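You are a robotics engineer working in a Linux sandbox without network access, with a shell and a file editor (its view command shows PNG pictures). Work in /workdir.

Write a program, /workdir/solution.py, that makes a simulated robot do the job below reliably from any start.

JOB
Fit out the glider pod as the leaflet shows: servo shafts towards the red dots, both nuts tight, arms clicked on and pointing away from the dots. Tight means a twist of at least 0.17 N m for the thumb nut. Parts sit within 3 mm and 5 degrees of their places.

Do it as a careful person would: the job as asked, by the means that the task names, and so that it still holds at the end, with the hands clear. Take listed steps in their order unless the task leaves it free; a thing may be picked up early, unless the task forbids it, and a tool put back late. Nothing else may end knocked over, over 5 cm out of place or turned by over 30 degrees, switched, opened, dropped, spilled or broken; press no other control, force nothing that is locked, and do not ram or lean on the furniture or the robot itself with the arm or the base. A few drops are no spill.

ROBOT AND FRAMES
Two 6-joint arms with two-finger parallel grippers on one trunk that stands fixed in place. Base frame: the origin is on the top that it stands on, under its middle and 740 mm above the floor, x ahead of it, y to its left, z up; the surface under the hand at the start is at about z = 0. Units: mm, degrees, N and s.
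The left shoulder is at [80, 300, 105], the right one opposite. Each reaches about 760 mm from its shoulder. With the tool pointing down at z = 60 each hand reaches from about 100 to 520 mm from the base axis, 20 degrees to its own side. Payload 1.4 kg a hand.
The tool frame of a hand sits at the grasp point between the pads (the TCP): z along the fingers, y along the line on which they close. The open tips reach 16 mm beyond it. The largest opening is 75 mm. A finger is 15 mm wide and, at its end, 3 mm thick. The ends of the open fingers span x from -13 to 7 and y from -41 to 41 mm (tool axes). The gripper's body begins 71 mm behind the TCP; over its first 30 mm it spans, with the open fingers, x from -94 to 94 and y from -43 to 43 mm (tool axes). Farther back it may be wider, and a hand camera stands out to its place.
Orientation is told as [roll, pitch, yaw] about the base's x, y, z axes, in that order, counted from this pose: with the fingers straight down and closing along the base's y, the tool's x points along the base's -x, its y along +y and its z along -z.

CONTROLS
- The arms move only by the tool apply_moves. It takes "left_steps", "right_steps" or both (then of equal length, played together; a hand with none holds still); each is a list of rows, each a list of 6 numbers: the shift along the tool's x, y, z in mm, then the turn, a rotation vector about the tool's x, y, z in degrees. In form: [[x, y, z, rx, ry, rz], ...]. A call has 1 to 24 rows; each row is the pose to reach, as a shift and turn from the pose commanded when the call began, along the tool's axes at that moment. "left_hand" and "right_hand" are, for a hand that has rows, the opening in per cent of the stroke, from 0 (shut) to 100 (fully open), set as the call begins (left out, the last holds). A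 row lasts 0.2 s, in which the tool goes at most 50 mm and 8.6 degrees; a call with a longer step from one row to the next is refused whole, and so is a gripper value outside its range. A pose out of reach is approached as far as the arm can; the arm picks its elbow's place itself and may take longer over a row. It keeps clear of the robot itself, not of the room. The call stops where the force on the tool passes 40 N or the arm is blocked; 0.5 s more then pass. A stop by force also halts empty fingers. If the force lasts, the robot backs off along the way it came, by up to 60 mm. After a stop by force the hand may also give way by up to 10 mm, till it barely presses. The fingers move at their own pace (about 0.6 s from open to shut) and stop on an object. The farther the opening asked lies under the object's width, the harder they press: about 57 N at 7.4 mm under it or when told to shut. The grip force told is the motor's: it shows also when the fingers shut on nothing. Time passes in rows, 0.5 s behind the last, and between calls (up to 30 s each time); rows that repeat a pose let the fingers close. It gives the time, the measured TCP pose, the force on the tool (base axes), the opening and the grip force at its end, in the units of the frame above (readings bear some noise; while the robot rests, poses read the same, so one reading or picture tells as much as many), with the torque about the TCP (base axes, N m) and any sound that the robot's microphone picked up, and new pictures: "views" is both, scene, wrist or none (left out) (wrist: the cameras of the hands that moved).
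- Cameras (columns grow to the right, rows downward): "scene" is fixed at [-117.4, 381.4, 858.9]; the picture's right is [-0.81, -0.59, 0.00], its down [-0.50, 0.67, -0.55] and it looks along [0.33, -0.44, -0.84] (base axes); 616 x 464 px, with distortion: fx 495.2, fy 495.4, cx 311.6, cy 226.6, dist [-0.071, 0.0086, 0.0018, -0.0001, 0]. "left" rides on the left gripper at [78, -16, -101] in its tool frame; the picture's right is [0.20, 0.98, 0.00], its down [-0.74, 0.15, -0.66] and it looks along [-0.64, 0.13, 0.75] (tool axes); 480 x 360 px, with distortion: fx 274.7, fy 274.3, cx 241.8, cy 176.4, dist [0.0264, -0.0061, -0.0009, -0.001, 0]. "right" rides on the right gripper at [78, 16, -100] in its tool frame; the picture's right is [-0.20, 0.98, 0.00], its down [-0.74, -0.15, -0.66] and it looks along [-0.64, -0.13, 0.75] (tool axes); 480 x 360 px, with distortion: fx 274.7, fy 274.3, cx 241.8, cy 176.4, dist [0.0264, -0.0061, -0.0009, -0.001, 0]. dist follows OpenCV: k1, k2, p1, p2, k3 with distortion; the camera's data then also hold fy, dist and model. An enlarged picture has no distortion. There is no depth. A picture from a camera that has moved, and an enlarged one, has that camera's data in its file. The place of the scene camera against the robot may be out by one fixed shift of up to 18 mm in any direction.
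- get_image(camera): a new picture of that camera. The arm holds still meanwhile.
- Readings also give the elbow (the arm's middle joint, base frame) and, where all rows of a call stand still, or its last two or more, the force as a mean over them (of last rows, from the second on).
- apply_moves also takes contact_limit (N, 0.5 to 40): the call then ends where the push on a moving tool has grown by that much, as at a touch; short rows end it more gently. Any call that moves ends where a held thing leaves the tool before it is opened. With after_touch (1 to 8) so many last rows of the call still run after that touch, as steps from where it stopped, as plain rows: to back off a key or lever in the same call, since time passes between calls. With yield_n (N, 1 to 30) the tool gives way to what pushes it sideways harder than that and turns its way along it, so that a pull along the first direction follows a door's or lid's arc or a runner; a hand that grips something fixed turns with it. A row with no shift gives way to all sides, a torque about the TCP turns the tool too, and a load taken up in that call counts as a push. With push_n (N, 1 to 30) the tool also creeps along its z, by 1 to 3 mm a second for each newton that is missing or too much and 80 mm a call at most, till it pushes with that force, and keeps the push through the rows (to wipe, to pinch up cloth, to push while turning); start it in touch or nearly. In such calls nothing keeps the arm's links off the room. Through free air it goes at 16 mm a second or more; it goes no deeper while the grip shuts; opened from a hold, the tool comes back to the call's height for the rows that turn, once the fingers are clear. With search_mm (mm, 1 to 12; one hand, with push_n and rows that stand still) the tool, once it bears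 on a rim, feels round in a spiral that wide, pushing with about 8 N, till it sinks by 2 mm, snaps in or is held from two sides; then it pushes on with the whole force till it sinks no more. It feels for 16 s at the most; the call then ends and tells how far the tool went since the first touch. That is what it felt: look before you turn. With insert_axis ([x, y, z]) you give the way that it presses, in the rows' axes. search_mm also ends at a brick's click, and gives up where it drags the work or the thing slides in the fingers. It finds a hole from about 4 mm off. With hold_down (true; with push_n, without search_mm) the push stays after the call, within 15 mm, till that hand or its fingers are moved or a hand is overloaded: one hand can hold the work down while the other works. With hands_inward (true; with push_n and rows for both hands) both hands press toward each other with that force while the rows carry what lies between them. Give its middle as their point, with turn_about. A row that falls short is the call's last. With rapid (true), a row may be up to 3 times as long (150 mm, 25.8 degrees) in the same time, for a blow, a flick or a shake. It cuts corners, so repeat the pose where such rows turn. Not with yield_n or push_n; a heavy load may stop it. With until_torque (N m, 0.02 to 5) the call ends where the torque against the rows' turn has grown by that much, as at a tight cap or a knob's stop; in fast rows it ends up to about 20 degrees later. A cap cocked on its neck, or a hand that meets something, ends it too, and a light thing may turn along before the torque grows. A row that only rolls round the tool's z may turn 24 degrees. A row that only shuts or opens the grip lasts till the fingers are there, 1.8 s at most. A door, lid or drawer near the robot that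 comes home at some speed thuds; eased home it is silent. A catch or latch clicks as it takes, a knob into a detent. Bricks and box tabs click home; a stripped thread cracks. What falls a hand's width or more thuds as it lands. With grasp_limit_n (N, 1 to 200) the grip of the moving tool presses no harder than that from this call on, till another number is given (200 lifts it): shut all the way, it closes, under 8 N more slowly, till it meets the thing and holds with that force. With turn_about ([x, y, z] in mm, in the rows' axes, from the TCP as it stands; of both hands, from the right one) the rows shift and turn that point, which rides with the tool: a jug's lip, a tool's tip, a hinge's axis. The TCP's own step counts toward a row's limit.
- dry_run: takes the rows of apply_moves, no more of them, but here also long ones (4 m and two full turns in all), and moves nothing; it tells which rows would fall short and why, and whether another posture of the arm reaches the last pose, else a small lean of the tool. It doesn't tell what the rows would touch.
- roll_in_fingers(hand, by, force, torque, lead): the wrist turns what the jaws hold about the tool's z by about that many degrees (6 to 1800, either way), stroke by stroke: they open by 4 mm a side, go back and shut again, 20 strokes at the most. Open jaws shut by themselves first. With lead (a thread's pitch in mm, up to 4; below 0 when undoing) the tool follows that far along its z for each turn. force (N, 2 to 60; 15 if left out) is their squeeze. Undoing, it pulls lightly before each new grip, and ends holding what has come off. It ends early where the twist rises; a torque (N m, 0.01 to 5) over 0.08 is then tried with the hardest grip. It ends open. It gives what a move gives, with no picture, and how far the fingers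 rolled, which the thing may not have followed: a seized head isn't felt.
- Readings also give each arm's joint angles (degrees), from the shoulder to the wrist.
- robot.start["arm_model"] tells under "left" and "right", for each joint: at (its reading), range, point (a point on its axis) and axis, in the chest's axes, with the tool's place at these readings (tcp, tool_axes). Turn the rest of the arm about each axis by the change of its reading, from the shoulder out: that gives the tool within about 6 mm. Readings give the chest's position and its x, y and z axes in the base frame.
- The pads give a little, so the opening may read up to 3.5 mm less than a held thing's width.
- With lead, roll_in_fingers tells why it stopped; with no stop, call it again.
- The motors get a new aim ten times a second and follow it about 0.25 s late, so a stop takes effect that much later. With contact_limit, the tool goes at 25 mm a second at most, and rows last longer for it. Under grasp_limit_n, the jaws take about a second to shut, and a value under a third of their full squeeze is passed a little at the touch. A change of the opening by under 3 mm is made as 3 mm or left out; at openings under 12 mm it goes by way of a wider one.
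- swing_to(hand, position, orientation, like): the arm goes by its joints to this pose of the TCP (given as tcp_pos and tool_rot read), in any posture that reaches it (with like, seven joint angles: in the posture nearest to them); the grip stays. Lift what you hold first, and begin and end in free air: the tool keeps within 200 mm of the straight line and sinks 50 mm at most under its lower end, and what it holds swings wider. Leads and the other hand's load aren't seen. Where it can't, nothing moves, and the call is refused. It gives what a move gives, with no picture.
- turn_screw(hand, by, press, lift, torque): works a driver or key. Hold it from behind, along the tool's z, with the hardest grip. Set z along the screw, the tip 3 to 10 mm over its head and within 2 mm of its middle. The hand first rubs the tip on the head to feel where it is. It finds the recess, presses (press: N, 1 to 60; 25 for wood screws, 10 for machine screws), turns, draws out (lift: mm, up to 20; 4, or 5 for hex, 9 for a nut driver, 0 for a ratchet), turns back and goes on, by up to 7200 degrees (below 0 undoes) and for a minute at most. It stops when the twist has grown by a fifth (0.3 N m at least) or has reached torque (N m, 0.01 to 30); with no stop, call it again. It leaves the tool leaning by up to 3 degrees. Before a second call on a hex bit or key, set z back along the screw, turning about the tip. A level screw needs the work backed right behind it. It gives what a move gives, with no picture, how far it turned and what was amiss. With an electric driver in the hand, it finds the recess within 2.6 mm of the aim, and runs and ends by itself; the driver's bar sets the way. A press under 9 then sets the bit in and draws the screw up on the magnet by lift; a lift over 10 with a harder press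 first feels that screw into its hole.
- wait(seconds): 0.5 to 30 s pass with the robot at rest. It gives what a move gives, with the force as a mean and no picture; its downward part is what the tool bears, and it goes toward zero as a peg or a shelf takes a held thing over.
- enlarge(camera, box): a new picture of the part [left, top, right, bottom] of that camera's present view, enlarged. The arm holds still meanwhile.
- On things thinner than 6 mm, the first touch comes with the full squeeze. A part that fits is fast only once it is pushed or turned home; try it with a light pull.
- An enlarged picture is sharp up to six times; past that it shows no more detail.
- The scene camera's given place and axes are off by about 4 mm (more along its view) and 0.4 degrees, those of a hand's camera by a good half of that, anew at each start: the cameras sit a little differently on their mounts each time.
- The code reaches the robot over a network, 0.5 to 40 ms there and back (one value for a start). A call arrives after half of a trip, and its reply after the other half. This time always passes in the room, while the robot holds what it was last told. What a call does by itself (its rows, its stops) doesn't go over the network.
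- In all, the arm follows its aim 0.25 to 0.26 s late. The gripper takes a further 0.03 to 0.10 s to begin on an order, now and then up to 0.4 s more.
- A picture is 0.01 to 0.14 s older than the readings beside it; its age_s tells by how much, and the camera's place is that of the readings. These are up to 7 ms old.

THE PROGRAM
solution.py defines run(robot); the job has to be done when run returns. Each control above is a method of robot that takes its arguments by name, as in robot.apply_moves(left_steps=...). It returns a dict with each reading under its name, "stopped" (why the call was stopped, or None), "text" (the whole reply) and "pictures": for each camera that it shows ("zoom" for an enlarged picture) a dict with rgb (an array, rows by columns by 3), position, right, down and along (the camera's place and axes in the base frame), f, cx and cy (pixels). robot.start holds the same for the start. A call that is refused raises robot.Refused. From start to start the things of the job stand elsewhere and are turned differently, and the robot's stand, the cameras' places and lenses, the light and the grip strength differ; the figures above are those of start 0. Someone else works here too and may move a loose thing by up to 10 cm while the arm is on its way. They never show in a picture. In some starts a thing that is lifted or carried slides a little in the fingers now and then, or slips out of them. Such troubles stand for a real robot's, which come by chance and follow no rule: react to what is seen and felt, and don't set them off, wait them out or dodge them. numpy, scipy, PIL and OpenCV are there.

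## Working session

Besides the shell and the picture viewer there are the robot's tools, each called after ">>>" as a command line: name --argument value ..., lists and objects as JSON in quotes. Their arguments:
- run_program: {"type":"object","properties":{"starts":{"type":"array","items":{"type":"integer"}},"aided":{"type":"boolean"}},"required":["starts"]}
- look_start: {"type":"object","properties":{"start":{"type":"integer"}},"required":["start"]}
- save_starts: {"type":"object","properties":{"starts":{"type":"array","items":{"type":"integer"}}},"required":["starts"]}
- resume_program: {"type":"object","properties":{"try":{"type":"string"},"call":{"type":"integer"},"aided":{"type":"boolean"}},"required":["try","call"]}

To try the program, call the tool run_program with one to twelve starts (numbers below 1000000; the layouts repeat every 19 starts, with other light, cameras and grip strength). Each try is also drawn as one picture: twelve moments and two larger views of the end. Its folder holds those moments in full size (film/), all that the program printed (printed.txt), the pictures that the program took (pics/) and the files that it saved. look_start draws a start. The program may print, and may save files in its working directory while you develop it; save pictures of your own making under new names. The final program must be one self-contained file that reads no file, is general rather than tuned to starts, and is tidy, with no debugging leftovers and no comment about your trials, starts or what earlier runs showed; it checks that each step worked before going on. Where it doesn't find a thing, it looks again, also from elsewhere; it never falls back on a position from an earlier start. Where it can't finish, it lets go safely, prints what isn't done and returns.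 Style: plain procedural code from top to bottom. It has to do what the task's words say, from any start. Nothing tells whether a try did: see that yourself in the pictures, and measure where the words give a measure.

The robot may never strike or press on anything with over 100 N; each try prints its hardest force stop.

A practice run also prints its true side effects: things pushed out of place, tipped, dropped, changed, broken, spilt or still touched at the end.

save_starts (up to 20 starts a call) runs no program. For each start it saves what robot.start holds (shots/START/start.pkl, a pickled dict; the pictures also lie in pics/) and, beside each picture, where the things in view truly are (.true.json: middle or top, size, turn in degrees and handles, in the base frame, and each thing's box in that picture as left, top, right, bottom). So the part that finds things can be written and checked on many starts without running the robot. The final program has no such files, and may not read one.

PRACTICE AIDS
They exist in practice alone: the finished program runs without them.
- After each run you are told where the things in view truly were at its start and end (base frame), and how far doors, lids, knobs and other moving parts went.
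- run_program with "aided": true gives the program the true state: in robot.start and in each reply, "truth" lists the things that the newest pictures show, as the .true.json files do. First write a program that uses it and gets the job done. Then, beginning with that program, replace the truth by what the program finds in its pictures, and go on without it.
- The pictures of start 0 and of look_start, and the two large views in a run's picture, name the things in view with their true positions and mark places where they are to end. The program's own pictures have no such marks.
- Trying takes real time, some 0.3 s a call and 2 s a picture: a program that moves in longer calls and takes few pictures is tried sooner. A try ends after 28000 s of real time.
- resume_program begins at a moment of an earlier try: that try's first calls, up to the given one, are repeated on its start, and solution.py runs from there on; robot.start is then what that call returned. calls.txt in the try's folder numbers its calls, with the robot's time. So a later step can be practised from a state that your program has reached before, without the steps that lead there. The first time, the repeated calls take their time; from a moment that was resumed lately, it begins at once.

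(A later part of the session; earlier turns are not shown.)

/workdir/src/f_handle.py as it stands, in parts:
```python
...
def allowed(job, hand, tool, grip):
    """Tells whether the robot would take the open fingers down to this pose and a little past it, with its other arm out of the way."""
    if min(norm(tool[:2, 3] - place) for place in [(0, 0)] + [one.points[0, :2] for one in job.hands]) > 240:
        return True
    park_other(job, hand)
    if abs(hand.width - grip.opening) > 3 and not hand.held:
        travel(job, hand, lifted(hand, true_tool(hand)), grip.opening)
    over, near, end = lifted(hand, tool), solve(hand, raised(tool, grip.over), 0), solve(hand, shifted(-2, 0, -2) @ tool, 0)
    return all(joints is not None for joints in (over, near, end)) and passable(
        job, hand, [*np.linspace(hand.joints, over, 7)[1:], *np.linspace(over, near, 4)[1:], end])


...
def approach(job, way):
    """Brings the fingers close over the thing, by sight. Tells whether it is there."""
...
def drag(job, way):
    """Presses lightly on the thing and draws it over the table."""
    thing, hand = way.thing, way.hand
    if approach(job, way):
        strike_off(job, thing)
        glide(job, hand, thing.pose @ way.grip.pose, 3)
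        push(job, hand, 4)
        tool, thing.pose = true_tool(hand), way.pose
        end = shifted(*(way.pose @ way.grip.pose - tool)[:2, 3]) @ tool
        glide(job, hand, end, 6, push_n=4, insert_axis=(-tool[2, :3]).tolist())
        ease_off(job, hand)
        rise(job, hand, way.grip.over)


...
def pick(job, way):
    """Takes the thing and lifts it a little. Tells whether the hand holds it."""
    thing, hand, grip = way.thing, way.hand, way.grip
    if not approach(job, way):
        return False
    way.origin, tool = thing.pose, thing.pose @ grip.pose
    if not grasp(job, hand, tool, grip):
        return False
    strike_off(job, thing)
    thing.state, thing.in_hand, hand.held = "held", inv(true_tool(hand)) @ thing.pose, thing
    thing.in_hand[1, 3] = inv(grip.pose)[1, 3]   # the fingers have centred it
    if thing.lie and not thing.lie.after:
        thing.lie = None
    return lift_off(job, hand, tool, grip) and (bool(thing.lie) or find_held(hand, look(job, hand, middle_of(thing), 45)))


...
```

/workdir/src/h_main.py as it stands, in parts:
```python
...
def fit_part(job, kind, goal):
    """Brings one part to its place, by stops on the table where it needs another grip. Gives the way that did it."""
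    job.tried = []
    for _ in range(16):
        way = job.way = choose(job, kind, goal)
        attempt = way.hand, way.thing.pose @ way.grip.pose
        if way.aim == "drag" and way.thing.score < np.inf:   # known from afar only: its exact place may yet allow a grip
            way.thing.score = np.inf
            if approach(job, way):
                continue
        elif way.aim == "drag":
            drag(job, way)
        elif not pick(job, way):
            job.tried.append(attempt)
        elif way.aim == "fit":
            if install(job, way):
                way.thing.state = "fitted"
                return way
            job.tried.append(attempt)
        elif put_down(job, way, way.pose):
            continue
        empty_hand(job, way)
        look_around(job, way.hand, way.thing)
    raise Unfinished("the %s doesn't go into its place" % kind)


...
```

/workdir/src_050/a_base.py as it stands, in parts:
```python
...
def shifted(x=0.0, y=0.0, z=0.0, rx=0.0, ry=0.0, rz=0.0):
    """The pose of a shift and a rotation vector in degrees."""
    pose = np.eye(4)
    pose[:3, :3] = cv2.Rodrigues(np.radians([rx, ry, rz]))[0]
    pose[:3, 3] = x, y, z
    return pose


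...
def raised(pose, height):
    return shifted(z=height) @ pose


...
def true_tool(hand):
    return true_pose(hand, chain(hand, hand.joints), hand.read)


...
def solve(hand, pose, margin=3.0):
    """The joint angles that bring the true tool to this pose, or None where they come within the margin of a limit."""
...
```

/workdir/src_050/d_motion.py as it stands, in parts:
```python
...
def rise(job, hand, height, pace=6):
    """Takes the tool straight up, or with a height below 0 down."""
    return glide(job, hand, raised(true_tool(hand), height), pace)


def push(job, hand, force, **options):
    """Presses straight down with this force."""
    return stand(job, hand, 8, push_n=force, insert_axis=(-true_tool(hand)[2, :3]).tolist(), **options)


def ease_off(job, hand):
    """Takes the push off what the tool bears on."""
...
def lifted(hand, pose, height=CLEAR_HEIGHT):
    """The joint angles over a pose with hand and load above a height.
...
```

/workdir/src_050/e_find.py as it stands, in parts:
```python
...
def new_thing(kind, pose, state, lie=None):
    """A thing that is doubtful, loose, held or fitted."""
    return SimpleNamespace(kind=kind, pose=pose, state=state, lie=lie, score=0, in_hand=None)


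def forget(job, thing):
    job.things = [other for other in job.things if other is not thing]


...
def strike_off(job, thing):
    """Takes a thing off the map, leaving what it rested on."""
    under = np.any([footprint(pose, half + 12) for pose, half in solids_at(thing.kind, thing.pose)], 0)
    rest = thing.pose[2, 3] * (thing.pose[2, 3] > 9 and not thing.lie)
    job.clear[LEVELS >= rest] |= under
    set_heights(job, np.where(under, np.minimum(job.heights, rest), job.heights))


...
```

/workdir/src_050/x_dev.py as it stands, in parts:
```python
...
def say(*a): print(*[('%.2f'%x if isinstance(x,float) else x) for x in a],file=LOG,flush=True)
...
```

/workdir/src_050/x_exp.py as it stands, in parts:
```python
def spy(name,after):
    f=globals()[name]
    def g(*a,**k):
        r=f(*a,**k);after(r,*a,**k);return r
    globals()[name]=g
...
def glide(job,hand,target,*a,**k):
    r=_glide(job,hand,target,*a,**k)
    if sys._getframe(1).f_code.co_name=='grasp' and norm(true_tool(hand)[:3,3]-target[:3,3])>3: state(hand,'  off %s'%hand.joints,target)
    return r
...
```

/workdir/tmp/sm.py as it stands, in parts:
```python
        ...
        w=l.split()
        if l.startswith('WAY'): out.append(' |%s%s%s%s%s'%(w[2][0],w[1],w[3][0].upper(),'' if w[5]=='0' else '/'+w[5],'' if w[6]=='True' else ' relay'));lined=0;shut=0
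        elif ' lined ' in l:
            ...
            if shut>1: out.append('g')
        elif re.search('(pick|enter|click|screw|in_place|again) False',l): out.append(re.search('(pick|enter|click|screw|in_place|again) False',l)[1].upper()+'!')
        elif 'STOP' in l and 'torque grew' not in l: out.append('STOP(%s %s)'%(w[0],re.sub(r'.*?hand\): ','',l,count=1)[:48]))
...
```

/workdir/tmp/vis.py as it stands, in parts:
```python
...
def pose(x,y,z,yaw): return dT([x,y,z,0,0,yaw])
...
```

```bash
cd /workdir && python - <<'E'
def sub(p,old,new):
    s=open(p).read();assert s.count(old)==1,(p,old);open(p,'w').write(s.replace(old,new))
sub('src/h_main.py','''        attempt = way.hand, way.thing.pose @ way.grip.pose
        if way.aim == "drag" and way.thing.score < np.inf:   # known from afar only: its exact place may yet allow a grip
            way.thing.score = np.inf
            if approach(job, way):
                continue
        elif way.aim == "drag":
            drag(job, way)
        elif not pick(job, way):
''','''        attempt, from_afar = (way.hand, way.thing.pose @ way.grip.pose), way.thing.score < np.inf
        near = approach(job, way)
        if from_afar and way.thing.score == np.inf and (not near or way.aim == "drag"):
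            continue   # now that its exact place is known, another grip may do
        if near and way.aim == "drag":
            drag(job, way)
        elif not near or not pick(job, way):
''')
sub('src/f_handle.py','''    """Presses lightly on the thing and draws it over the table."""
    thing, hand = way.thing, way.hand
    if approach(job, way):
        strike_off(job, thing)
        glide(job, hand, thing.pose @ way.grip.pose, 3)
        push(job, hand, 4)
        tool, thing.pose = true_tool(hand), way.pose
        end = shifted(*(way.pose @ way.grip.pose - tool)[:2, 3]) @ tool
        glide(job, hand, end, 6, push_n=4, insert_axis=(-tool[2, :3]).tolist())
        ease_off(job, hand)
        rise(job, hand, way.grip.over)
''','''    """Presses lightly on the thing under the fingers and draws it over the table."""
    thing, hand = way.thing, way.hand
    strike_off(job, thing)
    glide(job, hand, thing.pose @ way.grip.pose, 3)
    push(job, hand, 4)
    tool, thing.pose = true_tool(hand), way.pose
    end = shifted(*(way.pose @ way.grip.pose - tool)[:2, 3]) @ tool
    glide(job, hand, end, 6, push_n=4, insert_axis=(-tool[2, :3]).tolist())
    ease_off(job, hand)
    rise(job, hand, way.grip.over)
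''')
sub('src/f_handle.py','''    """Takes the thing and lifts it a little. Tells whether the hand holds it."""
    thing, hand, grip = way.thing, way.hand, way.grip
    if not approach(job, way):
        return False
''','''    """Takes the thing under the fingers and lifts it a little. Tells whether the hand holds it."""
    thing, hand, grip = way.thing, way.hand, way.grip
''')
sub('src/f_handle.py','''    over, near, end = lifted(hand, tool), solve(hand, raised(tool, grip.over), 0), solve(hand, shifted(-2, 0, -2) @ tool, 0)
''','''    past = 2 if grip.opening > grip.width + 10 else 0.5   # a narrow grip is the last resort
    over, near, end = lifted(hand, tool), solve(hand, raised(tool, grip.over), 0), solve(hand, shifted(-past, 0, -past) @ tool, 0)
''')
sub('src/e_find.py','''    """A thing that is doubtful, loose, held or fitted."""
''','''    """A thing that is doubtful, loose, held or fitted. Its score tells how well it was seen: infinite from near."""
''')
sub('src/e_find.py','''def forget(job, thing):
    job.things = [other for other in job.things if other is not thing]
''','''def forget(job, thing):
    job.things, thing.score = [other for other in job.things if other is not thing], 0
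''')
E
diff -r src_050 src -x 'x_*'; grep -n "approach(\|pick(" src/[a-h]_*.py; cat >> src/x_exp.py <<'E'
spy('approach',lambda r,job,w: r or say('  approach False','known' if w.thing.score==np.inf else 'lost',w.thing.pose[:3,3]))
E
sed -i "s/(pick|enter|click|screw|in_place|again) False/(pick|approach|enter|click|screw|in_place|again) False/g" tmp/sm.py; sed -i "s/'' if w\[6\]=='True' else ' relay'/'' if w[6]=='True' else ' DRAG' if w[6]=='drag' else ' relay'/" tmp/sm.py; ./dev.sh
```

```text
diff -r -x 'x_*' src_050/e_find.py src/e_find.py
54c54
<     """A thing that is doubtful, loose, held or fitted."""
---
>     """A thing that is doubtful, loose, held or fitted. Its score tells how well it was seen: infinite from near."""
59c59
<     job.things = [other for other in job.things if other is not thing]
---
>     job.things, thing.score = [other for other in job.things if other is not thing], 0
diff -r -x 'x_*' src_050/f_handle.py src/f_handle.py
81c81,82
<     over, near, end = lifted(hand, tool), solve(hand, raised(tool, grip.over), 0), solve(hand, shifted(-2, 0, -2) @ tool, 0)
---
>     past = 2 if grip.opening > grip.width + 10 else 0.5   # a narrow grip is the last resort
>     over, near, end = lifted(hand, tool), solve(hand, raised(tool, grip.over), 0), solve(hand, shifted(-past, 0, -past) @ tool, 0)
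256,261c257,265
<     fits = [fit(views, OUTLINES[thing.kind], guess, (5, 5, 4, 0.05, 0.05, 8), reach, solids_at(thing.kind, guess))
<             for guess, reach in guesses]
<     best = max(fits, key=lambda one: one.hits)
<     if best.share > KNOWN[thing.kind] and best.hits > 0.5 * len(OUTLINES[thing.kind]):
<         thing.pose, thing.state, thing.score = settled(job, views[1], thing.kind, best.pose), "loose", np.inf
<         return True
---
>     outlines = [OUTLINES[thing.kind]]
>     if thing.kind == "nut":   # from straight above, its face may mirror the light and look white
>         outlines.append(nut_outline(BRIGHT))
>     for outline in outlines:
>         fits = [fit(views, outline, guess, (5, 5, 4, 0.05, 0.05, 8), reach, solids_at(thing.kind, guess)) for guess, reach in guesses]
>         best = max(fits, key=lambda one: one.hits)
>         if best.share > KNOWN[thing.kind] and best.hits > 0.5 * len(outline):
>             thing.pose, thing.state, thing.score = settled(job, views[1], thing.kind, best.pose), "loose", np.inf
>             return True
345c349
<     """Presses lightly on the thing and draws it over the table."""
---
>     """Presses lightly on the thing under the fingers and draws it over the table."""
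347,355c351,358
<     if approach(job, way):
<         strike_off(job, thing)
<         glide(job, hand, thing.pose @ way.grip.pose, 3)
<         push(job, hand, 4)
<         tool, thing.pose = true_tool(hand), way.pose
<         end = shifted(*(way.pose @ way.grip.pose - tool)[:2, 3]) @ tool
<         glide(job, hand, end, 6, push_n=4, insert_axis=(-tool[2, :3]).tolist())
<         ease_off(job, hand)
<         rise(job, hand, way.grip.over)
---
>     strike_off(job, thing)
>     glide(job, hand, thing.pose @ way.grip.pose, 3)
>     push(job, hand, 4)
>     tool, thing.pose = true_tool(hand), way.pose
>     end = shifted(*(way.pose @ way.grip.pose - tool)[:2, 3]) @ tool
>     glide(job, hand, end, 6, push_n=4, insert_axis=(-tool[2, :3]).tolist())
>     ease_off(job, hand)
>     rise(job, hand, way.grip.over)
373c376
<     """Takes the thing and lifts it a little. Tells whether the hand holds it."""
---
>     """Takes the thing under the fingers and lifts it a little. Tells whether the hand holds it."""
375,376d377
<     if not approach(job, way):
<         return False
diff -r -x 'x_*' src_050/h_main.py src/h_main.py
47,48c47,51
<         attempt = way.hand, way.thing.pose @ way.grip.pose
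<         if way.aim == "drag":
---
>         attempt, from_afar = (way.hand, way.thing.pose @ way.grip.pose), way.thing.score < np.inf
>         near = approach(job, way)
>         if from_afar and way.thing.score == np.inf and (not near or way.aim == "drag"):
>             continue   # now that its exact place is known, another grip may do
>         if near and way.aim == "drag":
50c53
<         elif not pick(job, way):
---
>         elif not near or not pick(job, way):
src/f_handle.py:332:def approach(job, way):
src/f_handle.py:375:def pick(job, way):
src/h_main.py:48:        near = approach(job, way)
src/h_main.py:53:        elif not near or not pick(job, way):
2043 solution.py
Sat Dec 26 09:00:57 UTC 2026
```

>>> run_program --starts '[435,302,397,359,454,473,492,511,530,549,568,587]'

```text
start 435: the program ran to its end; ended at 1404 s after 1320 calls; force stops 0; side effects: none; picture: runs/062_start435/film.png
truly, at the start (base frame, mm): standard servo middle [256.0, 293.0, 23.0], turned 45.0 degrees; standard servo middle [258.0, 108.0, 23.0], turned 21.0 degrees; standard servo middle [320.0, 121.0, 23.0], turned -161.0 degrees; clamp frame middle [314.0, -85.0, 18.0], turned -90.0 degrees; receiver battery middle [290.0, 211.0, 15.0], turned -170.0 degrees; servo arm middle [182.0, -243.0, 21.0], turned -90.0 degrees; servo arm middle [234.0, -243.0, 21.0], turned -90.0 degrees; thumb nut middle [121.0, -199.0, 7.0], turned -40.0 degrees; thumb nut middle [129.0, -355.0, 7.0], turned 127.0 degrees; top spar middle [294.0, 343.0, 15.0], turned 0.0 degrees; top spar middle [294.0, 374.0, 15.0], turned 0.0 degrees; trailing edge strip middle [294.0, 405.0, 18.0], turned 0.0 degrees; leading edge strip middle [294.0, 436.0, 20.0],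 turned 0.0 degrees; slotted spar middle [294.0, 467.0, 19.0], turned 0.0 degrees; slotted spar middle [294.0, 498.0, 19.0], turned 0.0 degrees; glider leaflet middle [527.0, 70.0, 133.0], turned -96.0 degrees
truly, at the end (base frame, mm): standard servo middle [185.0, 0.0, 53.0], turned -90.0 degrees; standard servo middle [185.0, 45.0, 53.0], turned -90.0 degrees; standard servo middle [185.0, -45.0, 53.0], turned -90.0 degrees; clamp frame middle [186.0, 0.0, 60.0], turned -90.0 degrees; receiver battery middle [185.0, 153.0, 57.0], turned 90.0 degrees; servo arm middle [185.0, -45.0, 76.0], turned -89.0 degrees; servo arm middle [185.0, 1.0, 76.0], turned -91.0 degrees; servo arm middle [185.0, 45.0, 76.0], turned -90.0 degrees; thumb nut middle [185.0, -90.0, 69.0], turned -36.0 degrees; thumb nut middle [185.0, 90.0, 69.0], turned 65.0 degrees; top spar middle [294.0, 374.0, 15.0], turned 0.0 degrees; trailing edge strip middle [294.0, 405.0, 18.0], turned 0.0 degrees; top spar middle [294.0, 343.0, 15.0], turned 0.0 degrees; leading edge strip middle [294.0, 436.0, 20.0], turned 0.0 degrees; slotted spar middle [294.0, 467.0, 19.0], turned 0.0 degrees; slotted spar middle [294.0, 498.0, 19.0], turned 0.0 degrees
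The pod is fitted out.

start 302: the program ran to its end; ended at 1502 s after 1326 calls; force stops 0; side effects: none; picture: runs/062_start302/film.png
truly, at the start (base frame, mm): standard servo middle [256.0, 293.0, 23.0], turned 45.0 degrees; standard servo middle [258.0, 108.0, 23.0], turned 21.0 degrees; clamp frame middle [314.0, -85.0, 18.0], turned -90.0 degrees; receiver battery middle [290.0, 211.0, 15.0], turned -170.0 degrees; servo arm middle [182.0, -243.0, 21.0], turned -90.0 degrees; servo arm middle [234.0, -243.0, 21.0], turned -90.0 degrees; servo arm middle [286.0, -243.0, 21.0], turned -90.0 degrees; top spar middle [294.0, 343.0, 15.0], turned 0.0 degrees; top spar middle [294.0, 374.0, 15.0], turned 0.0 degrees; trailing edge strip middle [294.0, 405.0, 18.0], turned 0.0 degrees; leading edge strip middle [294.0, 436.0, 20.0], turned 0.0 degrees; slotted spar middle [294.0, 467.0, 19.0], turned 0.0 degrees; slotted spar middle [294.0, 498.0, 19.0], turned 0.0 degrees; glider leaflet middle [527.0, 70.0, 133.0], turned -96.0 degrees; locating rod middle [401.0, 625.0, 23.0], turned -90.0 degrees; wing joiner rod middle [367.0, 625.0, 24.0], turned -90.0 degrees
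truly, at the end (base frame, mm): standard servo middle [185.0, 0.0, 53.0], turned -90.0 degrees; standard servo middle [185.0, 45.0, 53.0], turned -90.0 degrees; standard servo middle [185.0, -45.0, 53.0], turned -90.0 degrees; clamp frame middle [185.0, 1.0, 60.0], turned -90.0 degrees; receiver battery middle [185.0, 152.0, 57.0], turned 90.0 degrees; servo arm middle [185.0, -45.0, 76.0], turned -90.0 degrees; servo arm middle [184.0, 0.0, 76.0], turned -90.0 degrees; servo arm middle [184.0, 45.0, 76.0], turned -89.0 degrees; thumb nut middle [185.0, -90.0, 69.0], turned -23.0 degrees; thumb nut middle [185.0, 90.0, 69.0], turned 138.0 degrees; top spar middle [294.0, 374.0, 15.0], turned 0.0 degrees; trailing edge strip middle [294.0, 405.0, 18.0], turned 0.0 degrees; top spar middle [294.0, 343.0, 15.0], turned 0.0 degrees; leading edge strip middle [294.0, 436.0, 20.0], turned 0.0 degrees; slotted spar middle [294.0, 467.0, 19.0], turned 0.0 degrees; slotted spar middle [294.0, 498.0, 19.0], turned 0.0 degrees
The pod is fitted out.

start 397: the program ran to its end; ended at 1921 s after 1825 calls; force stops 0; side effects: none; picture: runs/062_start397/film.png
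truly, at the start (base frame, mm): standard servo middle [256.0, 293.0, 23.0], turned 45.0 degrees; standard servo middle [258.0, 108.0, 23.0], turned 21.0 degrees; clamp frame middle [314.0, -85.0, 18.0], turned -90.0 degrees; receiver battery middle [290.0, 211.0, 15.0], turned -170.0 degrees; servo arm middle [182.0, -243.0, 21.0], turned -90.0 degrees; servo arm middle [234.0, -243.0, 21.0], turned -90.0 degrees; servo arm middle [286.0, -243.0, 21.0], turned -90.0 degrees; thumb nut middle [121.0, -199.0, 7.0], turned -40.0 degrees; thumb nut middle [129.0, -355.0, 7.0], turned 127.0 degrees; top spar middle [294.0, 343.0, 15.0], turned 0.0 degrees; top spar middle [294.0, 374.0, 15.0], turned 0.0 degrees; trailing edge strip middle [294.0, 405.0, 18.0], turned 0.0 degrees; leading edge strip middle [294.0, 436.0, 20.0], turned 0.0 degrees; slotted spar middle [294.0, 467.0, 19.0], turned 0.0 degrees; slotted spar middle [294.0, 498.0, 19.0], turned 0.0 degrees; glider leaflet middle [527.0, 70.0, 133.0], turned -96.0 degrees
truly, at the end (base frame, mm): standard servo middle [185.0, 0.0, 53.0], turned -90.0 degrees; standard servo middle [185.0, 45.0, 53.0], turned -90.0 degrees; standard servo middle [185.0, -45.0, 53.0], turned -90.0 degrees; clamp frame middle [186.0, 1.0, 60.0], turned -90.0 degrees; receiver battery middle [185.0, 153.0, 57.0], turned 90.0 degrees; servo arm middle [184.0, -45.0, 76.0], turned -90.0 degrees; servo arm middle [185.0, 0.0, 76.0], turned -90.0 degrees; servo arm middle [185.0, 45.0, 76.0], turned -88.0 degrees; thumb nut middle [185.0, 90.0, 69.0], turned -133.0 degrees; thumb nut middle [185.0, -90.0, 69.0], turned 78.0 degrees; top spar middle [294.0, 374.0, 15.0], turned 0.0 degrees; trailing edge strip middle [294.0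, 405.0, 18.0], turned 0.0 degrees; top spar middle [294.0, 343.0, 15.0], turned 0.0 degrees; leading edge strip middle [294.0, 436.0, 20.0], turned 0.0 degrees; slotted spar middle [294.0, 467.0, 19.0], turned 0.0 degrees; slotted spar middle [294.0, 498.0, 19.0], turned 0.0 degrees
The pod is fitted out.

start 359: the program ran to its end; ended at 1597 s after 1549 calls; force stops 0; side effects: none; picture: runs/062_start359/film.png
truly, at the start (base frame, mm): standard servo middle [256.0, 293.0, 23.0], turned 45.0 degrees; standard servo middle [258.0, 108.0, 23.0], turned 21.0 degrees; standard servo middle [320.0, 121.0, 23.0], turned -161.0 degrees; clamp frame middle [314.0, -85.0, 18.0], turned -90.0 degrees; receiver battery middle [290.0, 211.0, 15.0], turned -170.0 degrees; servo arm middle [182.0, -243.0, 21.0], turned -90.0 degrees; servo arm middle [234.0, -243.0, 21.0], turned -90.0 degrees; thumb nut middle [121.0, -199.0, 7.0], turned -40.0 degrees; thumb nut middle [129.0, -355.0, 7.0], turned 127.0 degrees; top spar middle [294.0, 343.0, 15.0], turned 0.0 degrees; top spar middle [294.0, 374.0, 15.0], turned 0.0 degrees; trailing edge strip middle [294.0, 405.0, 18.0], turned 0.0 degrees; leading edge strip middle [294.0, 436.0, 20.0], turned 0.0 degrees; slotted spar middle [294.0, 467.0, 19.0], turned 0.0 degrees; slotted spar middle [294.0, 498.0, 19.0], turned 0.0 degrees; glider leaflet middle [527.0, 70.0, 133.0], turned -96.0 degrees
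truly, at the end (base frame, mm): standard servo middle [185.0, 0.0, 53.0], turned -90.0 degrees; standard servo middle [185.0, 45.0, 53.0], turned -90.0 degrees; standard servo middle [185.0, -45.0, 53.0], turned -90.0 degrees; clamp frame middle [185.0, 0.0, 60.0], turned -90.0 degrees; receiver battery middle [185.0, 152.0, 57.0], turned 90.0 degrees; servo arm middle [184.0, -45.0, 76.0], turned -88.0 degrees; servo arm middle [185.0, 0.0, 76.0], turned -90.0 degrees; servo arm middle [185.0, 45.0, 76.0], turned -89.0 degrees; thumb nut middle [185.0, -90.0, 69.0], turned -39.0 degrees; thumb nut middle [185.0, 90.0, 69.0], turned 63.0 degrees; top spar middle [294.0, 374.0, 15.0], turned 0.0 degrees; trailing edge strip middle [294.0, 405.0, 18.0], turned 0.0 degrees; top spar middle [294.0, 343.0, 15.0], turned 0.0 degrees; leading edge strip middle [294.0, 436.0, 20.0], turned 0.0 degrees; slotted spar middle [294.0, 467.0, 19.0], turned 0.0 degrees; slotted spar middle [294.0, 498.0, 19.0], turned 0.0 degrees
The pod is fitted out.

start 454: the program ran to its end; ended at 1267 s after 1167 calls; force stops 0; side effects: none; picture: runs/062_start454/film.png
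truly, at the start (base frame, mm): standard servo middle [256.0, 293.0, 23.0], turned 45.0 degrees; standard servo middle [258.0, 108.0, 23.0], turned 21.0 degrees; standard servo middle [320.0, 121.0, 23.0], turned -161.0 degrees; clamp frame middle [314.0, -85.0, 18.0], turned -90.0 degrees; servo arm middle [182.0, -243.0, 21.0], turned -90.0 degrees; servo arm middle [234.0, -243.0, 21.0], turned -90.0 degrees; servo arm middle [286.0, -243.0, 21.0], turned -90.0 degrees; thumb nut middle [121.0, -199.0, 7.0], turned -40.0 degrees; thumb nut middle [129.0, -355.0, 7.0], turned 127.0 degrees; top spar middle [294.0, 343.0, 15.0], turned 0.0 degrees; top spar middle [294.0, 374.0, 15.0], turned 0.0 degrees; trailing edge strip middle [294.0, 405.0, 18.0], turned 0.0 degrees; leading edge strip middle [294.0, 436.0, 20.0], turned 0.0 degrees; slotted spar middle [294.0, 467.0, 19.0], turned 0.0 degrees; slotted spar middle [294.0, 498.0, 19.0], turned 0.0 degrees; glider leaflet middle [527.0, 70.0, 133.0], turned -96.0 degrees
truly, at the end (base frame, mm): standard servo middle [185.0, 0.0, 53.0], turned -90.0 degrees; standard servo middle [185.0, 45.0, 53.0], turned -90.0 degrees; standard servo middle [185.0, -45.0, 53.0], turned -90.0 degrees; clamp frame middle [186.0, 0.0, 60.0], turned -90.0 degrees; receiver battery middle [185.0, 152.0, 57.0], turned 90.0 degrees; servo arm middle [184.0, -45.0, 76.0], turned -88.0 degrees; servo arm middle [184.0, 0.0, 76.0], turned -89.0 degrees; servo arm middle [185.0, 45.0, 76.0], turned -89.0 degrees; thumb nut middle [185.0, -90.0, 69.0], turned -24.0 degrees; thumb nut middle [185.0, 90.0, 69.0], turned 50.0 degrees; top spar middle [294.0, 374.0, 15.0], turned 0.0 degrees; trailing edge strip middle [294.0, 405.0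, 18.0], turned 0.0 degrees; top spar middle [294.0, 343.0, 15.0], turned 0.0 degrees; leading edge strip middle [294.0, 436.0, 20.0], turned 0.0 degrees; slotted spar middle [294.0, 467.0, 19.0], turned 0.0 degrees; slotted spar middle [294.0, 498.0, 19.0], turned 0.0 degrees
The pod is fitted out.

start 473: the program ran to its end; ended at 1314 s after 1229 calls; force stops 0; side effects: none; picture: runs/062_start473/film.png
truly, at the start (base frame, mm): standard servo middle [256.0, 293.0, 23.0], turned 45.0 degrees; standard servo middle [258.0, 108.0, 23.0], turned 21.0 degrees; standard servo middle [320.0, 121.0, 23.0], turned -161.0 degrees; clamp frame middle [314.0, -85.0, 18.0], turned -90.0 degrees; receiver battery middle [290.0, 211.0, 15.0], turned -170.0 degrees; servo arm middle [182.0, -243.0, 21.0], turned -90.0 degrees; thumb nut middle [121.0, -199.0, 7.0], turned -40.0 degrees; thumb nut middle [129.0, -355.0, 7.0], turned 127.0 degrees; top spar middle [294.0, 343.0, 15.0], turned 0.0 degrees; top spar middle [294.0, 374.0, 15.0], turned 0.0 degrees; trailing edge strip middle [294.0, 405.0, 18.0], turned 0.0 degrees; leading edge strip middle [294.0, 436.0, 20.0], turned 0.0 degrees; slotted spar middle [294.0, 467.0, 19.0], turned 0.0 degrees; slotted spar middle [294.0, 498.0, 19.0], turned 0.0 degrees; glider leaflet middle [527.0, 70.0, 133.0], turned -96.0 degrees; locating rod middle [401.0, 625.0, 23.0], turned -90.0 degrees
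truly, at the end (base frame, mm): standard servo middle [185.0, 0.0, 53.0], turned -90.0 degrees; standard servo middle [185.0, 45.0, 53.0], turned -90.0 degrees; standard servo middle [185.0, -45.0, 53.0], turned -90.0 degrees; clamp frame middle [185.0, 0.0, 60.0], turned -90.0 degrees; receiver battery middle [185.0, 153.0, 57.0], turned 90.0 degrees; servo arm middle [185.0, 0.0, 76.0], turned -89.0 degrees; servo arm middle [185.0, -45.0, 76.0], turned -88.0 degrees; servo arm middle [185.0, 45.0, 76.0], turned -89.0 degrees; thumb nut middle [185.0, -90.0, 69.0], turned -27.0 degrees; thumb nut middle [185.0, 90.0, 69.0], turned -80.0 degrees; top spar middle [294.0, 374.0, 15.0], turned 0.0 degrees; trailing edge strip middle [294.0, 405.0, 18.0], turned 0.0 degrees; top spar middle [294.0, 343.0, 15.0], turned 0.0 degrees; leading edge strip middle [294.0, 436.0, 20.0], turned 0.0 degrees; slotted spar middle [294.0, 467.0, 19.0], turned 0.0 degrees; slotted spar middle [294.0, 498.0, 19.0], turned 0.0 degrees
The pod is fitted out.

start 492: the program ran to its end; ended at 1304 s after 1202 calls; force stops 0; side effects: none; picture: runs/062_start492/film.png
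truly, at the start (base frame, mm): standard servo middle [256.0, 293.0, 23.0], turned 45.0 degrees; standard servo middle [258.0, 108.0, 23.0], turned 21.0 degrees; clamp frame middle [314.0, -85.0, 18.0], turned -90.0 degrees; receiver battery middle [290.0, 211.0, 15.0], turned -170.0 degrees; servo arm middle [182.0, -243.0, 21.0], turned -90.0 degrees; servo arm middle [234.0, -243.0, 21.0], turned -90.0 degrees; servo arm middle [286.0, -243.0, 21.0], turned -90.0 degrees; thumb nut middle [121.0, -199.0, 7.0], turned -40.0 degrees; thumb nut middle [129.0, -355.0, 7.0], turned 127.0 degrees; top spar middle [294.0, 343.0, 15.0], turned 0.0 degrees; top spar middle [294.0, 374.0, 15.0], turned 0.0 degrees; trailing edge strip middle [294.0, 405.0, 18.0], turned 0.0 degrees; leading edge strip middle [294.0, 436.0, 20.0], turned 0.0 degrees; slotted spar middle [294.0, 467.0, 19.0], turned 0.0 degrees; slotted spar middle [294.0, 498.0, 19.0], turned 0.0 degrees; glider leaflet middle [527.0, 70.0, 133.0], turned -96.0 degrees
truly, at the end (base frame, mm): standard servo middle [185.0, 0.0, 53.0], turned -90.0 degrees; standard servo middle [185.0, 45.0, 53.0], turned -90.0 degrees; standard servo middle [185.0, -45.0, 53.0], turned -90.0 degrees; clamp frame middle [185.0, 1.0, 60.0], turned -90.0 degrees; receiver battery middle [185.0, 152.0, 57.0], turned 90.0 degrees; servo arm middle [184.0, -45.0, 76.0], turned -90.0 degrees; servo arm middle [184.0, 1.0, 76.0], turned -91.0 degrees; servo arm middle [185.0, 45.0, 76.0], turned -90.0 degrees; thumb nut middle [185.0, -90.0, 69.0], turned -21.0 degrees; thumb nut middle [185.0, 90.0, 69.0], turned -102.0 degrees; top spar middle [294.0, 374.0, 15.0], turned 0.0 degrees; trailing edge strip middle [294.0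, 405.0, 18.0], turned 0.0 degrees; top spar middle [294.0, 343.0, 15.0], turned 0.0 degrees; leading edge strip middle [294.0, 436.0, 20.0], turned 0.0 degrees; slotted spar middle [294.0, 467.0, 19.0], turned 0.0 degrees; slotted spar middle [294.0, 498.0, 19.0], turned 0.0 degrees
The pod is fitted out.

start 511: the program ran to its end; ended at 1323 s after 1230 calls; force stops 0; side effects: none; picture: runs/062_start511/film.png
truly, at the start (base frame, mm): standard servo middle [256.0, 293.0, 23.0], turned 45.0 degrees; clamp frame middle [314.0, -85.0, 18.0], turned -90.0 degrees; receiver battery middle [290.0, 211.0, 15.0], turned -170.0 degrees; servo arm middle [182.0, -243.0, 21.0], turned -90.0 degrees; servo arm middle [234.0, -243.0, 21.0], turned -90.0 degrees; servo arm middle [286.0, -243.0, 21.0], turned -90.0 degrees; thumb nut middle [121.0, -199.0, 7.0], turned -40.0 degrees; thumb nut middle [129.0, -355.0, 7.0], turned 127.0 degrees; top spar middle [294.0, 343.0, 15.0], turned 0.0 degrees; top spar middle [294.0, 374.0, 15.0], turned 0.0 degrees; trailing edge strip middle [294.0, 405.0, 18.0], turned 0.0 degrees; leading edge strip middle [294.0, 436.0, 20.0], turned 0.0 degrees; slotted spar middle [294.0, 467.0, 19.0], turned 0.0 degrees; slotted spar middle [294.0, 498.0, 19.0], turned 0.0 degrees; glider leaflet middle [527.0, 70.0, 133.0], turned -96.0 degrees
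truly, at the end (base frame, mm): standard servo middle [185.0, 0.0, 53.0], turned -90.0 degrees; standard servo middle [185.0, 45.0, 53.0], turned -90.0 degrees; standard servo middle [185.0, -45.0, 53.0], turned -90.0 degrees; clamp frame middle [185.0, 0.0, 60.0], turned -90.0 degrees; receiver battery middle [185.0, 152.0, 57.0], turned 90.0 degrees; servo arm middle [185.0, 1.0, 76.0], turned -91.0 degrees; servo arm middle [185.0, 45.0, 76.0], turned -88.0 degrees; thumb nut middle [185.0, -90.0, 69.0], turned -38.0 degrees; thumb nut middle [185.0, 90.0, 69.0], turned 43.0 degrees; top spar middle [294.0, 374.0, 15.0], turned 0.0 degrees; trailing edge strip middle [294.0, 405.0, 18.0], turned 0.0 degrees; top spar middle [294.0, 343.0, 15.0], turned 0.0 degrees; leading edge strip middle [294.0, 436.0, 20.0], turned 0.0 degrees; slotted spar middle [294.0, 467.0, 19.0], turned 0.0 degrees; slotted spar middle [294.0, 498.0, 19.0], turned 0.0 degrees; glider leaflet middle [527.0, 70.0, 133.0], turned -96.0 degrees
The pod is fitted out.

start 530: the program ran to its end; ended at 1317 s after 1215 calls; force stops 0; side effects: none; picture: runs/062_start530/film.png
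truly, at the start (base frame, mm): standard servo middle [256.0, 293.0, 23.0], turned 45.0 degrees; standard servo middle [258.0, 108.0, 23.0], turned 21.0 degrees; standard servo middle [320.0, 121.0, 23.0], turned -161.0 degrees; clamp frame middle [314.0, -85.0, 18.0], turned -90.0 degrees; receiver battery middle [290.0, 211.0, 15.0], turned -170.0 degrees; servo arm middle [182.0, -243.0, 21.0], turned -90.0 degrees; servo arm middle [234.0, -243.0, 21.0], turned -90.0 degrees; thumb nut middle [121.0, -199.0, 7.0], turned -40.0 degrees; thumb nut middle [129.0, -355.0, 7.0], turned 127.0 degrees; top spar middle [294.0, 343.0, 15.0], turned 0.0 degrees; top spar middle [294.0, 374.0, 15.0], turned 0.0 degrees; trailing edge strip middle [294.0, 405.0, 18.0], turned 0.0 degrees; leading edge strip middle [294.0, 436.0, 20.0], turned 0.0 degrees; slotted spar middle [294.0, 467.0, 19.0], turned 0.0 degrees; slotted spar middle [294.0, 498.0, 19.0], turned 0.0 degrees; glider leaflet middle [527.0, 70.0, 133.0], turned -96.0 degrees
truly, at the end (base frame, mm): standard servo middle [185.0, 0.0, 53.0], turned -90.0 degrees; standard servo middle [185.0, 45.0, 53.0], turned -90.0 degrees; standard servo middle [185.0, -45.0, 53.0], turned -90.0 degrees; clamp frame middle [185.0, 1.0, 60.0], turned -90.0 degrees; receiver battery middle [186.0, 152.0, 57.0], turned 90.0 degrees; servo arm middle [185.0, -45.0, 76.0], turned -89.0 degrees; servo arm middle [185.0, 0.0, 76.0], turned -90.0 degrees; servo arm middle [185.0, 45.0, 76.0], turned -89.0 degrees; thumb nut middle [185.0, -90.0, 69.0], turned -37.0 degrees; thumb nut middle [185.0, 90.0, 69.0], turned -64.0 degrees; top spar middle [294.0, 374.0, 15.0], turned 0.0 degrees; trailing edge strip middle [294.0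, 405.0, 18.0], turned 0.0 degrees; top spar middle [294.0, 343.0, 15.0], turned 0.0 degrees; leading edge strip middle [294.0, 436.0, 20.0], turned 0.0 degrees; slotted spar middle [294.0, 467.0, 19.0], turned 0.0 degrees; slotted spar middle [294.0, 498.0, 19.0], turned 0.0 degrees
The pod is fitted out.

start 549: the program ran to its end; ended at 1297 s after 1208 calls; force stops 0; side effects: none; picture: runs/062_start549/film.png
truly, at the start (base frame, mm): standard servo middle [256.0, 293.0, 23.0], turned 45.0 degrees; standard servo middle [258.0, 108.0, 23.0], turned 21.0 degrees; standard servo middle [320.0, 121.0, 23.0], turned -161.0 degrees; clamp frame middle [314.0, -85.0, 18.0], turned -90.0 degrees; receiver battery middle [290.0, 211.0, 15.0], turned -170.0 degrees; servo arm middle [182.0, -243.0, 21.0], turned -90.0 degrees; servo arm middle [234.0, -243.0, 21.0], turned -90.0 degrees; thumb nut middle [121.0, -199.0, 7.0], turned -40.0 degrees; thumb nut middle [129.0, -355.0, 7.0], turned 127.0 degrees; top spar middle [294.0, 343.0, 15.0], turned 0.0 degrees; top spar middle [294.0, 374.0, 15.0], turned 0.0 degrees; trailing edge strip middle [294.0, 405.0, 18.0], turned 0.0 degrees; leading edge strip middle [294.0, 436.0, 20.0], turned 0.0 degrees; slotted spar middle [294.0, 467.0, 19.0], turned 0.0 degrees; slotted spar middle [294.0, 498.0, 19.0], turned 0.0 degrees; glider leaflet middle [527.0, 70.0, 133.0], turned -96.0 degrees
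truly, at the end (base frame, mm): standard servo middle [185.0, 0.0, 53.0], turned -90.0 degrees; standard servo middle [185.0, 45.0, 53.0], turned -90.0 degrees; standard servo middle [185.0, -45.0, 53.0], turned -90.0 degrees; clamp frame middle [186.0, 0.0, 60.0], turned -90.0 degrees; receiver battery middle [185.0, 153.0, 57.0], turned 90.0 degrees; servo arm middle [184.0, 0.0, 76.0], turned -89.0 degrees; servo arm middle [184.0, -45.0, 76.0], turned -89.0 degrees; servo arm middle [185.0, 45.0, 76.0], turned -89.0 degrees; thumb nut middle [185.0, -90.0, 69.0], turned -29.0 degrees; thumb nut middle [185.0, 90.0, 69.0], turned 43.0 degrees; top spar middle [294.0, 374.0, 15.0], turned 0.0 degrees; trailing edge strip middle [294.0, 405.0, 18.0], turned 0.0 degrees; top spar middle [294.0, 343.0, 15.0], turned 0.0 degrees; leading edge strip middle [294.0, 436.0, 20.0], turned 0.0 degrees; slotted spar middle [294.0, 467.0, 19.0], turned 0.0 degrees; slotted spar middle [294.0, 498.0, 19.0], turned 0.0 degrees
The pod is fitted out.

start 568: the program ran to its end; ended at 1288 s after 1180 calls; force stops 0; side effects: none; picture: runs/062_start568/film.png
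truly, at the start (base frame, mm): standard servo middle [256.0, 293.0, 23.0], turned 45.0 degrees; standard servo middle [258.0, 108.0, 23.0], turned 21.0 degrees; standard servo middle [320.0, 121.0, 23.0], turned -161.0 degrees; clamp frame middle [314.0, -85.0, 18.0], turned -90.0 degrees; receiver battery middle [290.0, 211.0, 15.0], turned -170.0 degrees; servo arm middle [182.0, -243.0, 21.0], turned -90.0 degrees; servo arm middle [234.0, -243.0, 21.0], turned -90.0 degrees; thumb nut middle [121.0, -199.0, 7.0], turned -40.0 degrees; thumb nut middle [129.0, -355.0, 7.0], turned 127.0 degrees; top spar middle [294.0, 343.0, 15.0], turned 0.0 degrees; top spar middle [294.0, 374.0, 15.0], turned 0.0 degrees; trailing edge strip middle [294.0, 405.0, 18.0], turned 0.0 degrees; leading edge strip middle [294.0, 436.0, 20.0], turned 0.0 degrees; slotted spar middle [294.0, 467.0, 19.0], turned 0.0 degrees; slotted spar middle [294.0, 498.0, 19.0], turned 0.0 degrees; glider leaflet middle [527.0, 70.0, 133.0], turned -96.0 degrees
truly, at the end (base frame, mm): standard servo middle [185.0, 0.0, 53.0], turned -90.0 degrees; standard servo middle [185.0, 45.0, 53.0], turned -90.0 degrees; standard servo middle [185.0, -45.0, 53.0], turned -90.0 degrees; clamp frame middle [185.0, 0.0, 60.0], turned -90.0 degrees; receiver battery middle [185.0, 152.0, 57.0], turned 89.0 degrees; servo arm middle [184.0, -45.0, 76.0], turned -89.0 degrees; servo arm middle [185.0, 0.0, 76.0], turned -90.0 degrees; servo arm middle [185.0, 45.0, 76.0], turned -90.0 degrees; thumb nut middle [185.0, -90.0, 69.0], turned -31.0 degrees; thumb nut middle [185.0, 90.0, 69.0], turned 63.0 degrees; top spar middle [294.0, 374.0, 15.0], turned 0.0 degrees; trailing edge strip middle [294.0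, 405.0, 18.0], turned 0.0 degrees; top spar middle [294.0, 343.0, 15.0], turned 0.0 degrees; leading edge strip middle [294.0, 436.0, 20.0], turned 0.0 degrees; slotted spar middle [294.0, 467.0, 19.0], turned 0.0 degrees; slotted spar middle [294.0, 498.0, 19.0], turned 0.0 degrees
The pod is fitted out.

start 587: the program ran to its end; ended at 1390 s after 1270 calls; force stops 0; side effects: none; picture: runs/062_start587/film.png
truly, at the start (base frame, mm): standard servo middle [256.0, 293.0, 23.0], turned 45.0 degrees; standard servo middle [258.0, 108.0, 23.0], turned 21.0 degrees; standard servo middle [320.0, 121.0, 23.0], turned -161.0 degrees; clamp frame middle [314.0, -85.0, 18.0], turned -90.0 degrees; receiver battery middle [290.0, 211.0, 15.0], turned -170.0 degrees; servo arm middle [286.0, -243.0, 21.0], turned -90.0 degrees; thumb nut middle [121.0, -199.0, 7.0], turned -40.0 degrees; thumb nut middle [129.0, -355.0, 7.0], turned 127.0 degrees; top spar middle [294.0, 343.0, 15.0], turned 0.0 degrees; top spar middle [294.0, 374.0, 15.0], turned 0.0 degrees; trailing edge strip middle [294.0, 405.0, 18.0], turned 0.0 degrees; leading edge strip middle [294.0, 436.0, 20.0], turned 0.0 degrees; slotted spar middle [294.0, 467.0, 19.0], turned 0.0 degrees; slotted spar middle [294.0, 498.0, 19.0], turned 0.0 degrees; glider leaflet middle [527.0, 70.0, 133.0], turned -96.0 degrees
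truly, at the end (base frame, mm): standard servo middle [185.0, 0.0, 53.0], turned -90.0 degrees; standard servo middle [185.0, 45.0, 53.0], turned -90.0 degrees; standard servo middle [185.0, -45.0, 53.0], turned -90.0 degrees; clamp frame middle [185.0, 0.0, 60.0], turned -90.0 degrees; receiver battery middle [185.0, 152.0, 57.0], turned 90.0 degrees; servo arm middle [185.0, 0.0, 76.0], turned -90.0 degrees; servo arm middle [185.0, -45.0, 76.0], turned -90.0 degrees; servo arm middle [185.0, 45.0, 76.0], turned -91.0 degrees; thumb nut middle [185.0, 90.0, 69.0], turned 56.0 degrees; top spar middle [294.0, 374.0, 15.0], turned 0.0 degrees; trailing edge strip middle [294.0, 405.0, 18.0], turned 0.0 degrees; top spar middle [294.0, 343.0, 15.0], turned 0.0 degrees; leading edge strip middle [294.0, 436.0, 20.0], turned 0.0 degrees; slotted spar middle [294.0, 467.0, 19.0], turned 0.0 degrees; slotted spar middle [294.0, 498.0, 19.0], turned 0.0 degrees; wing joiner rod middle [367.0, 625.0, 24.0], turned -90.0 degrees
The pod is fitted out.
```

```bash
cd /workdir && python tmp/sm.py 062 900
```

```text
302 The pod is fitted out. ::  |s#144L  |s#209L  |s#246L relay  |s#275L  |f#314R re  |n#479R  |n#667R/-37 relay PICK! survey survey  |n#778R/-37 relay  |n#809L g  |a#968R CLICK!  |a#1069R re  |a#1141R  |a#1189R  |b#1258L
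359 The pod is fitted out. ::  |s#143L  |s#200L  |s#242L relay  |s#271L  |f#320R  |n#422R  |n#627R/-37 relay  |n#712R relay  |n#806L g  |a#988R  |a#1049R  |a#1105R  |b#1172L STOP(#1189 the held thing left the tool; the commanded pose)  |b#1242L STOP(#1259 the held thing left the tool; the commanded pose)  |b#1310L relay  |b#1385L relay  |b#1435L/-25 relay  |b#1483L
397 The pod is fitted out. ::  |s#143L  |s#199L  |s#238L relay  |s#267L  |f#308R  |n#410R APPROACH!  |n#531R/-37 relay  |n#651R  |n#829R/-20 DRAG  |n#896R DRAG  |n#944L/15 relay APPROACH!  |n#1024R/-20 DRAG  |n#1090R DRAG  |n#1163R DRAG  |n#1235R DRAG  |n#1282L/25 relay APPROACH!  |n#1323L/15 relay  |n#1385R relay  |n#1413L g  |a#1581R  |a#1643R  |a#1693R  |b#1758L
435 The pod is fitted out. ::  |s#143L  |s#203L  |s#250L relay  |s#279L  |f#316R  |n#414R  |n#602R/-37 relay  |n#692R relay  |n#785L g  |a#972R  |a#1031R  |a#1083R CLICK!  |a#1190L  |b#1254L
454 The pod is fitted out. ::  |s#147L  |s#207L  |s#246L relay  |s#275L  |f#318R  |n#404R  |n#572R/-37 relay  |n#662R relay  |n#755L g  |a#912R  |a#976R  |a#1025R  |b#1092L
473 The pod is fitted out. ::  |s#143L  |s#203L  |s#242L relay  |s#272L  |f#319R  |n#421R  |n#605R/-37 relay  |n#696R relay  |n#793L g  |a#952R  |a#1004R re  |a#1096R  |b#1156L
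492 The pod is fitted out. ::  |s#143L  |s#199L  |s#240L relay  |s#269L  |f#306R g  |n#413R  |n#583R/-37 relay  |n#670R relay  |n#766L g  |a#936R  |a#999R  |a#1056R  |b#1130L
511 The pod is fitted out. ::  |s#140L  |s#208L  |s#253L relay  |s#282L  |f#327R  |n#425R  |n#588R/-37 relay  |n#681R relay  |n#774L g  |a#959R  |a#1021R  |a#1082R  |b#1153L
530 The pod is fitted out. ::  |s#143L  |s#201L  |s#250L relay  |s#279L  |f#318R  |n#419R  |n#588R/-37 relay  |n#742R relay  |n#771L g  |a#953R  |a#1008R g  |a#1069R  |b#1134L
549 The pod is fitted out. ::  |s#143L  |s#201L  |s#246L relay  |s#276L  |f#313R  |n#408R  |n#586R/-37 relay  |n#678R relay  |n#771L g  |a#937R re  |a#1008R  |a#1066R  |b#1133L
568 The pod is fitted out. ::  |s#143L  |s#207L  |s#246L relay  |s#275L  |f#320R  |n#418R  |n#599R/-37 relay  |n#690R relay  |n#783L g g  |a#947R  |a#1002R  |a#1048R  |b#1109L
587 The pod is fitted out. ::  |s#143L  |s#199L  |s#250L relay  |s#279L  |f#324R re  |n#437R  |n#603R/-37 relay  |n#692R relay  |n#785L g g  |a#973R  |a#1035R  |a#1083R  |b#1154L APPROACH!  |b#1194L/12
```

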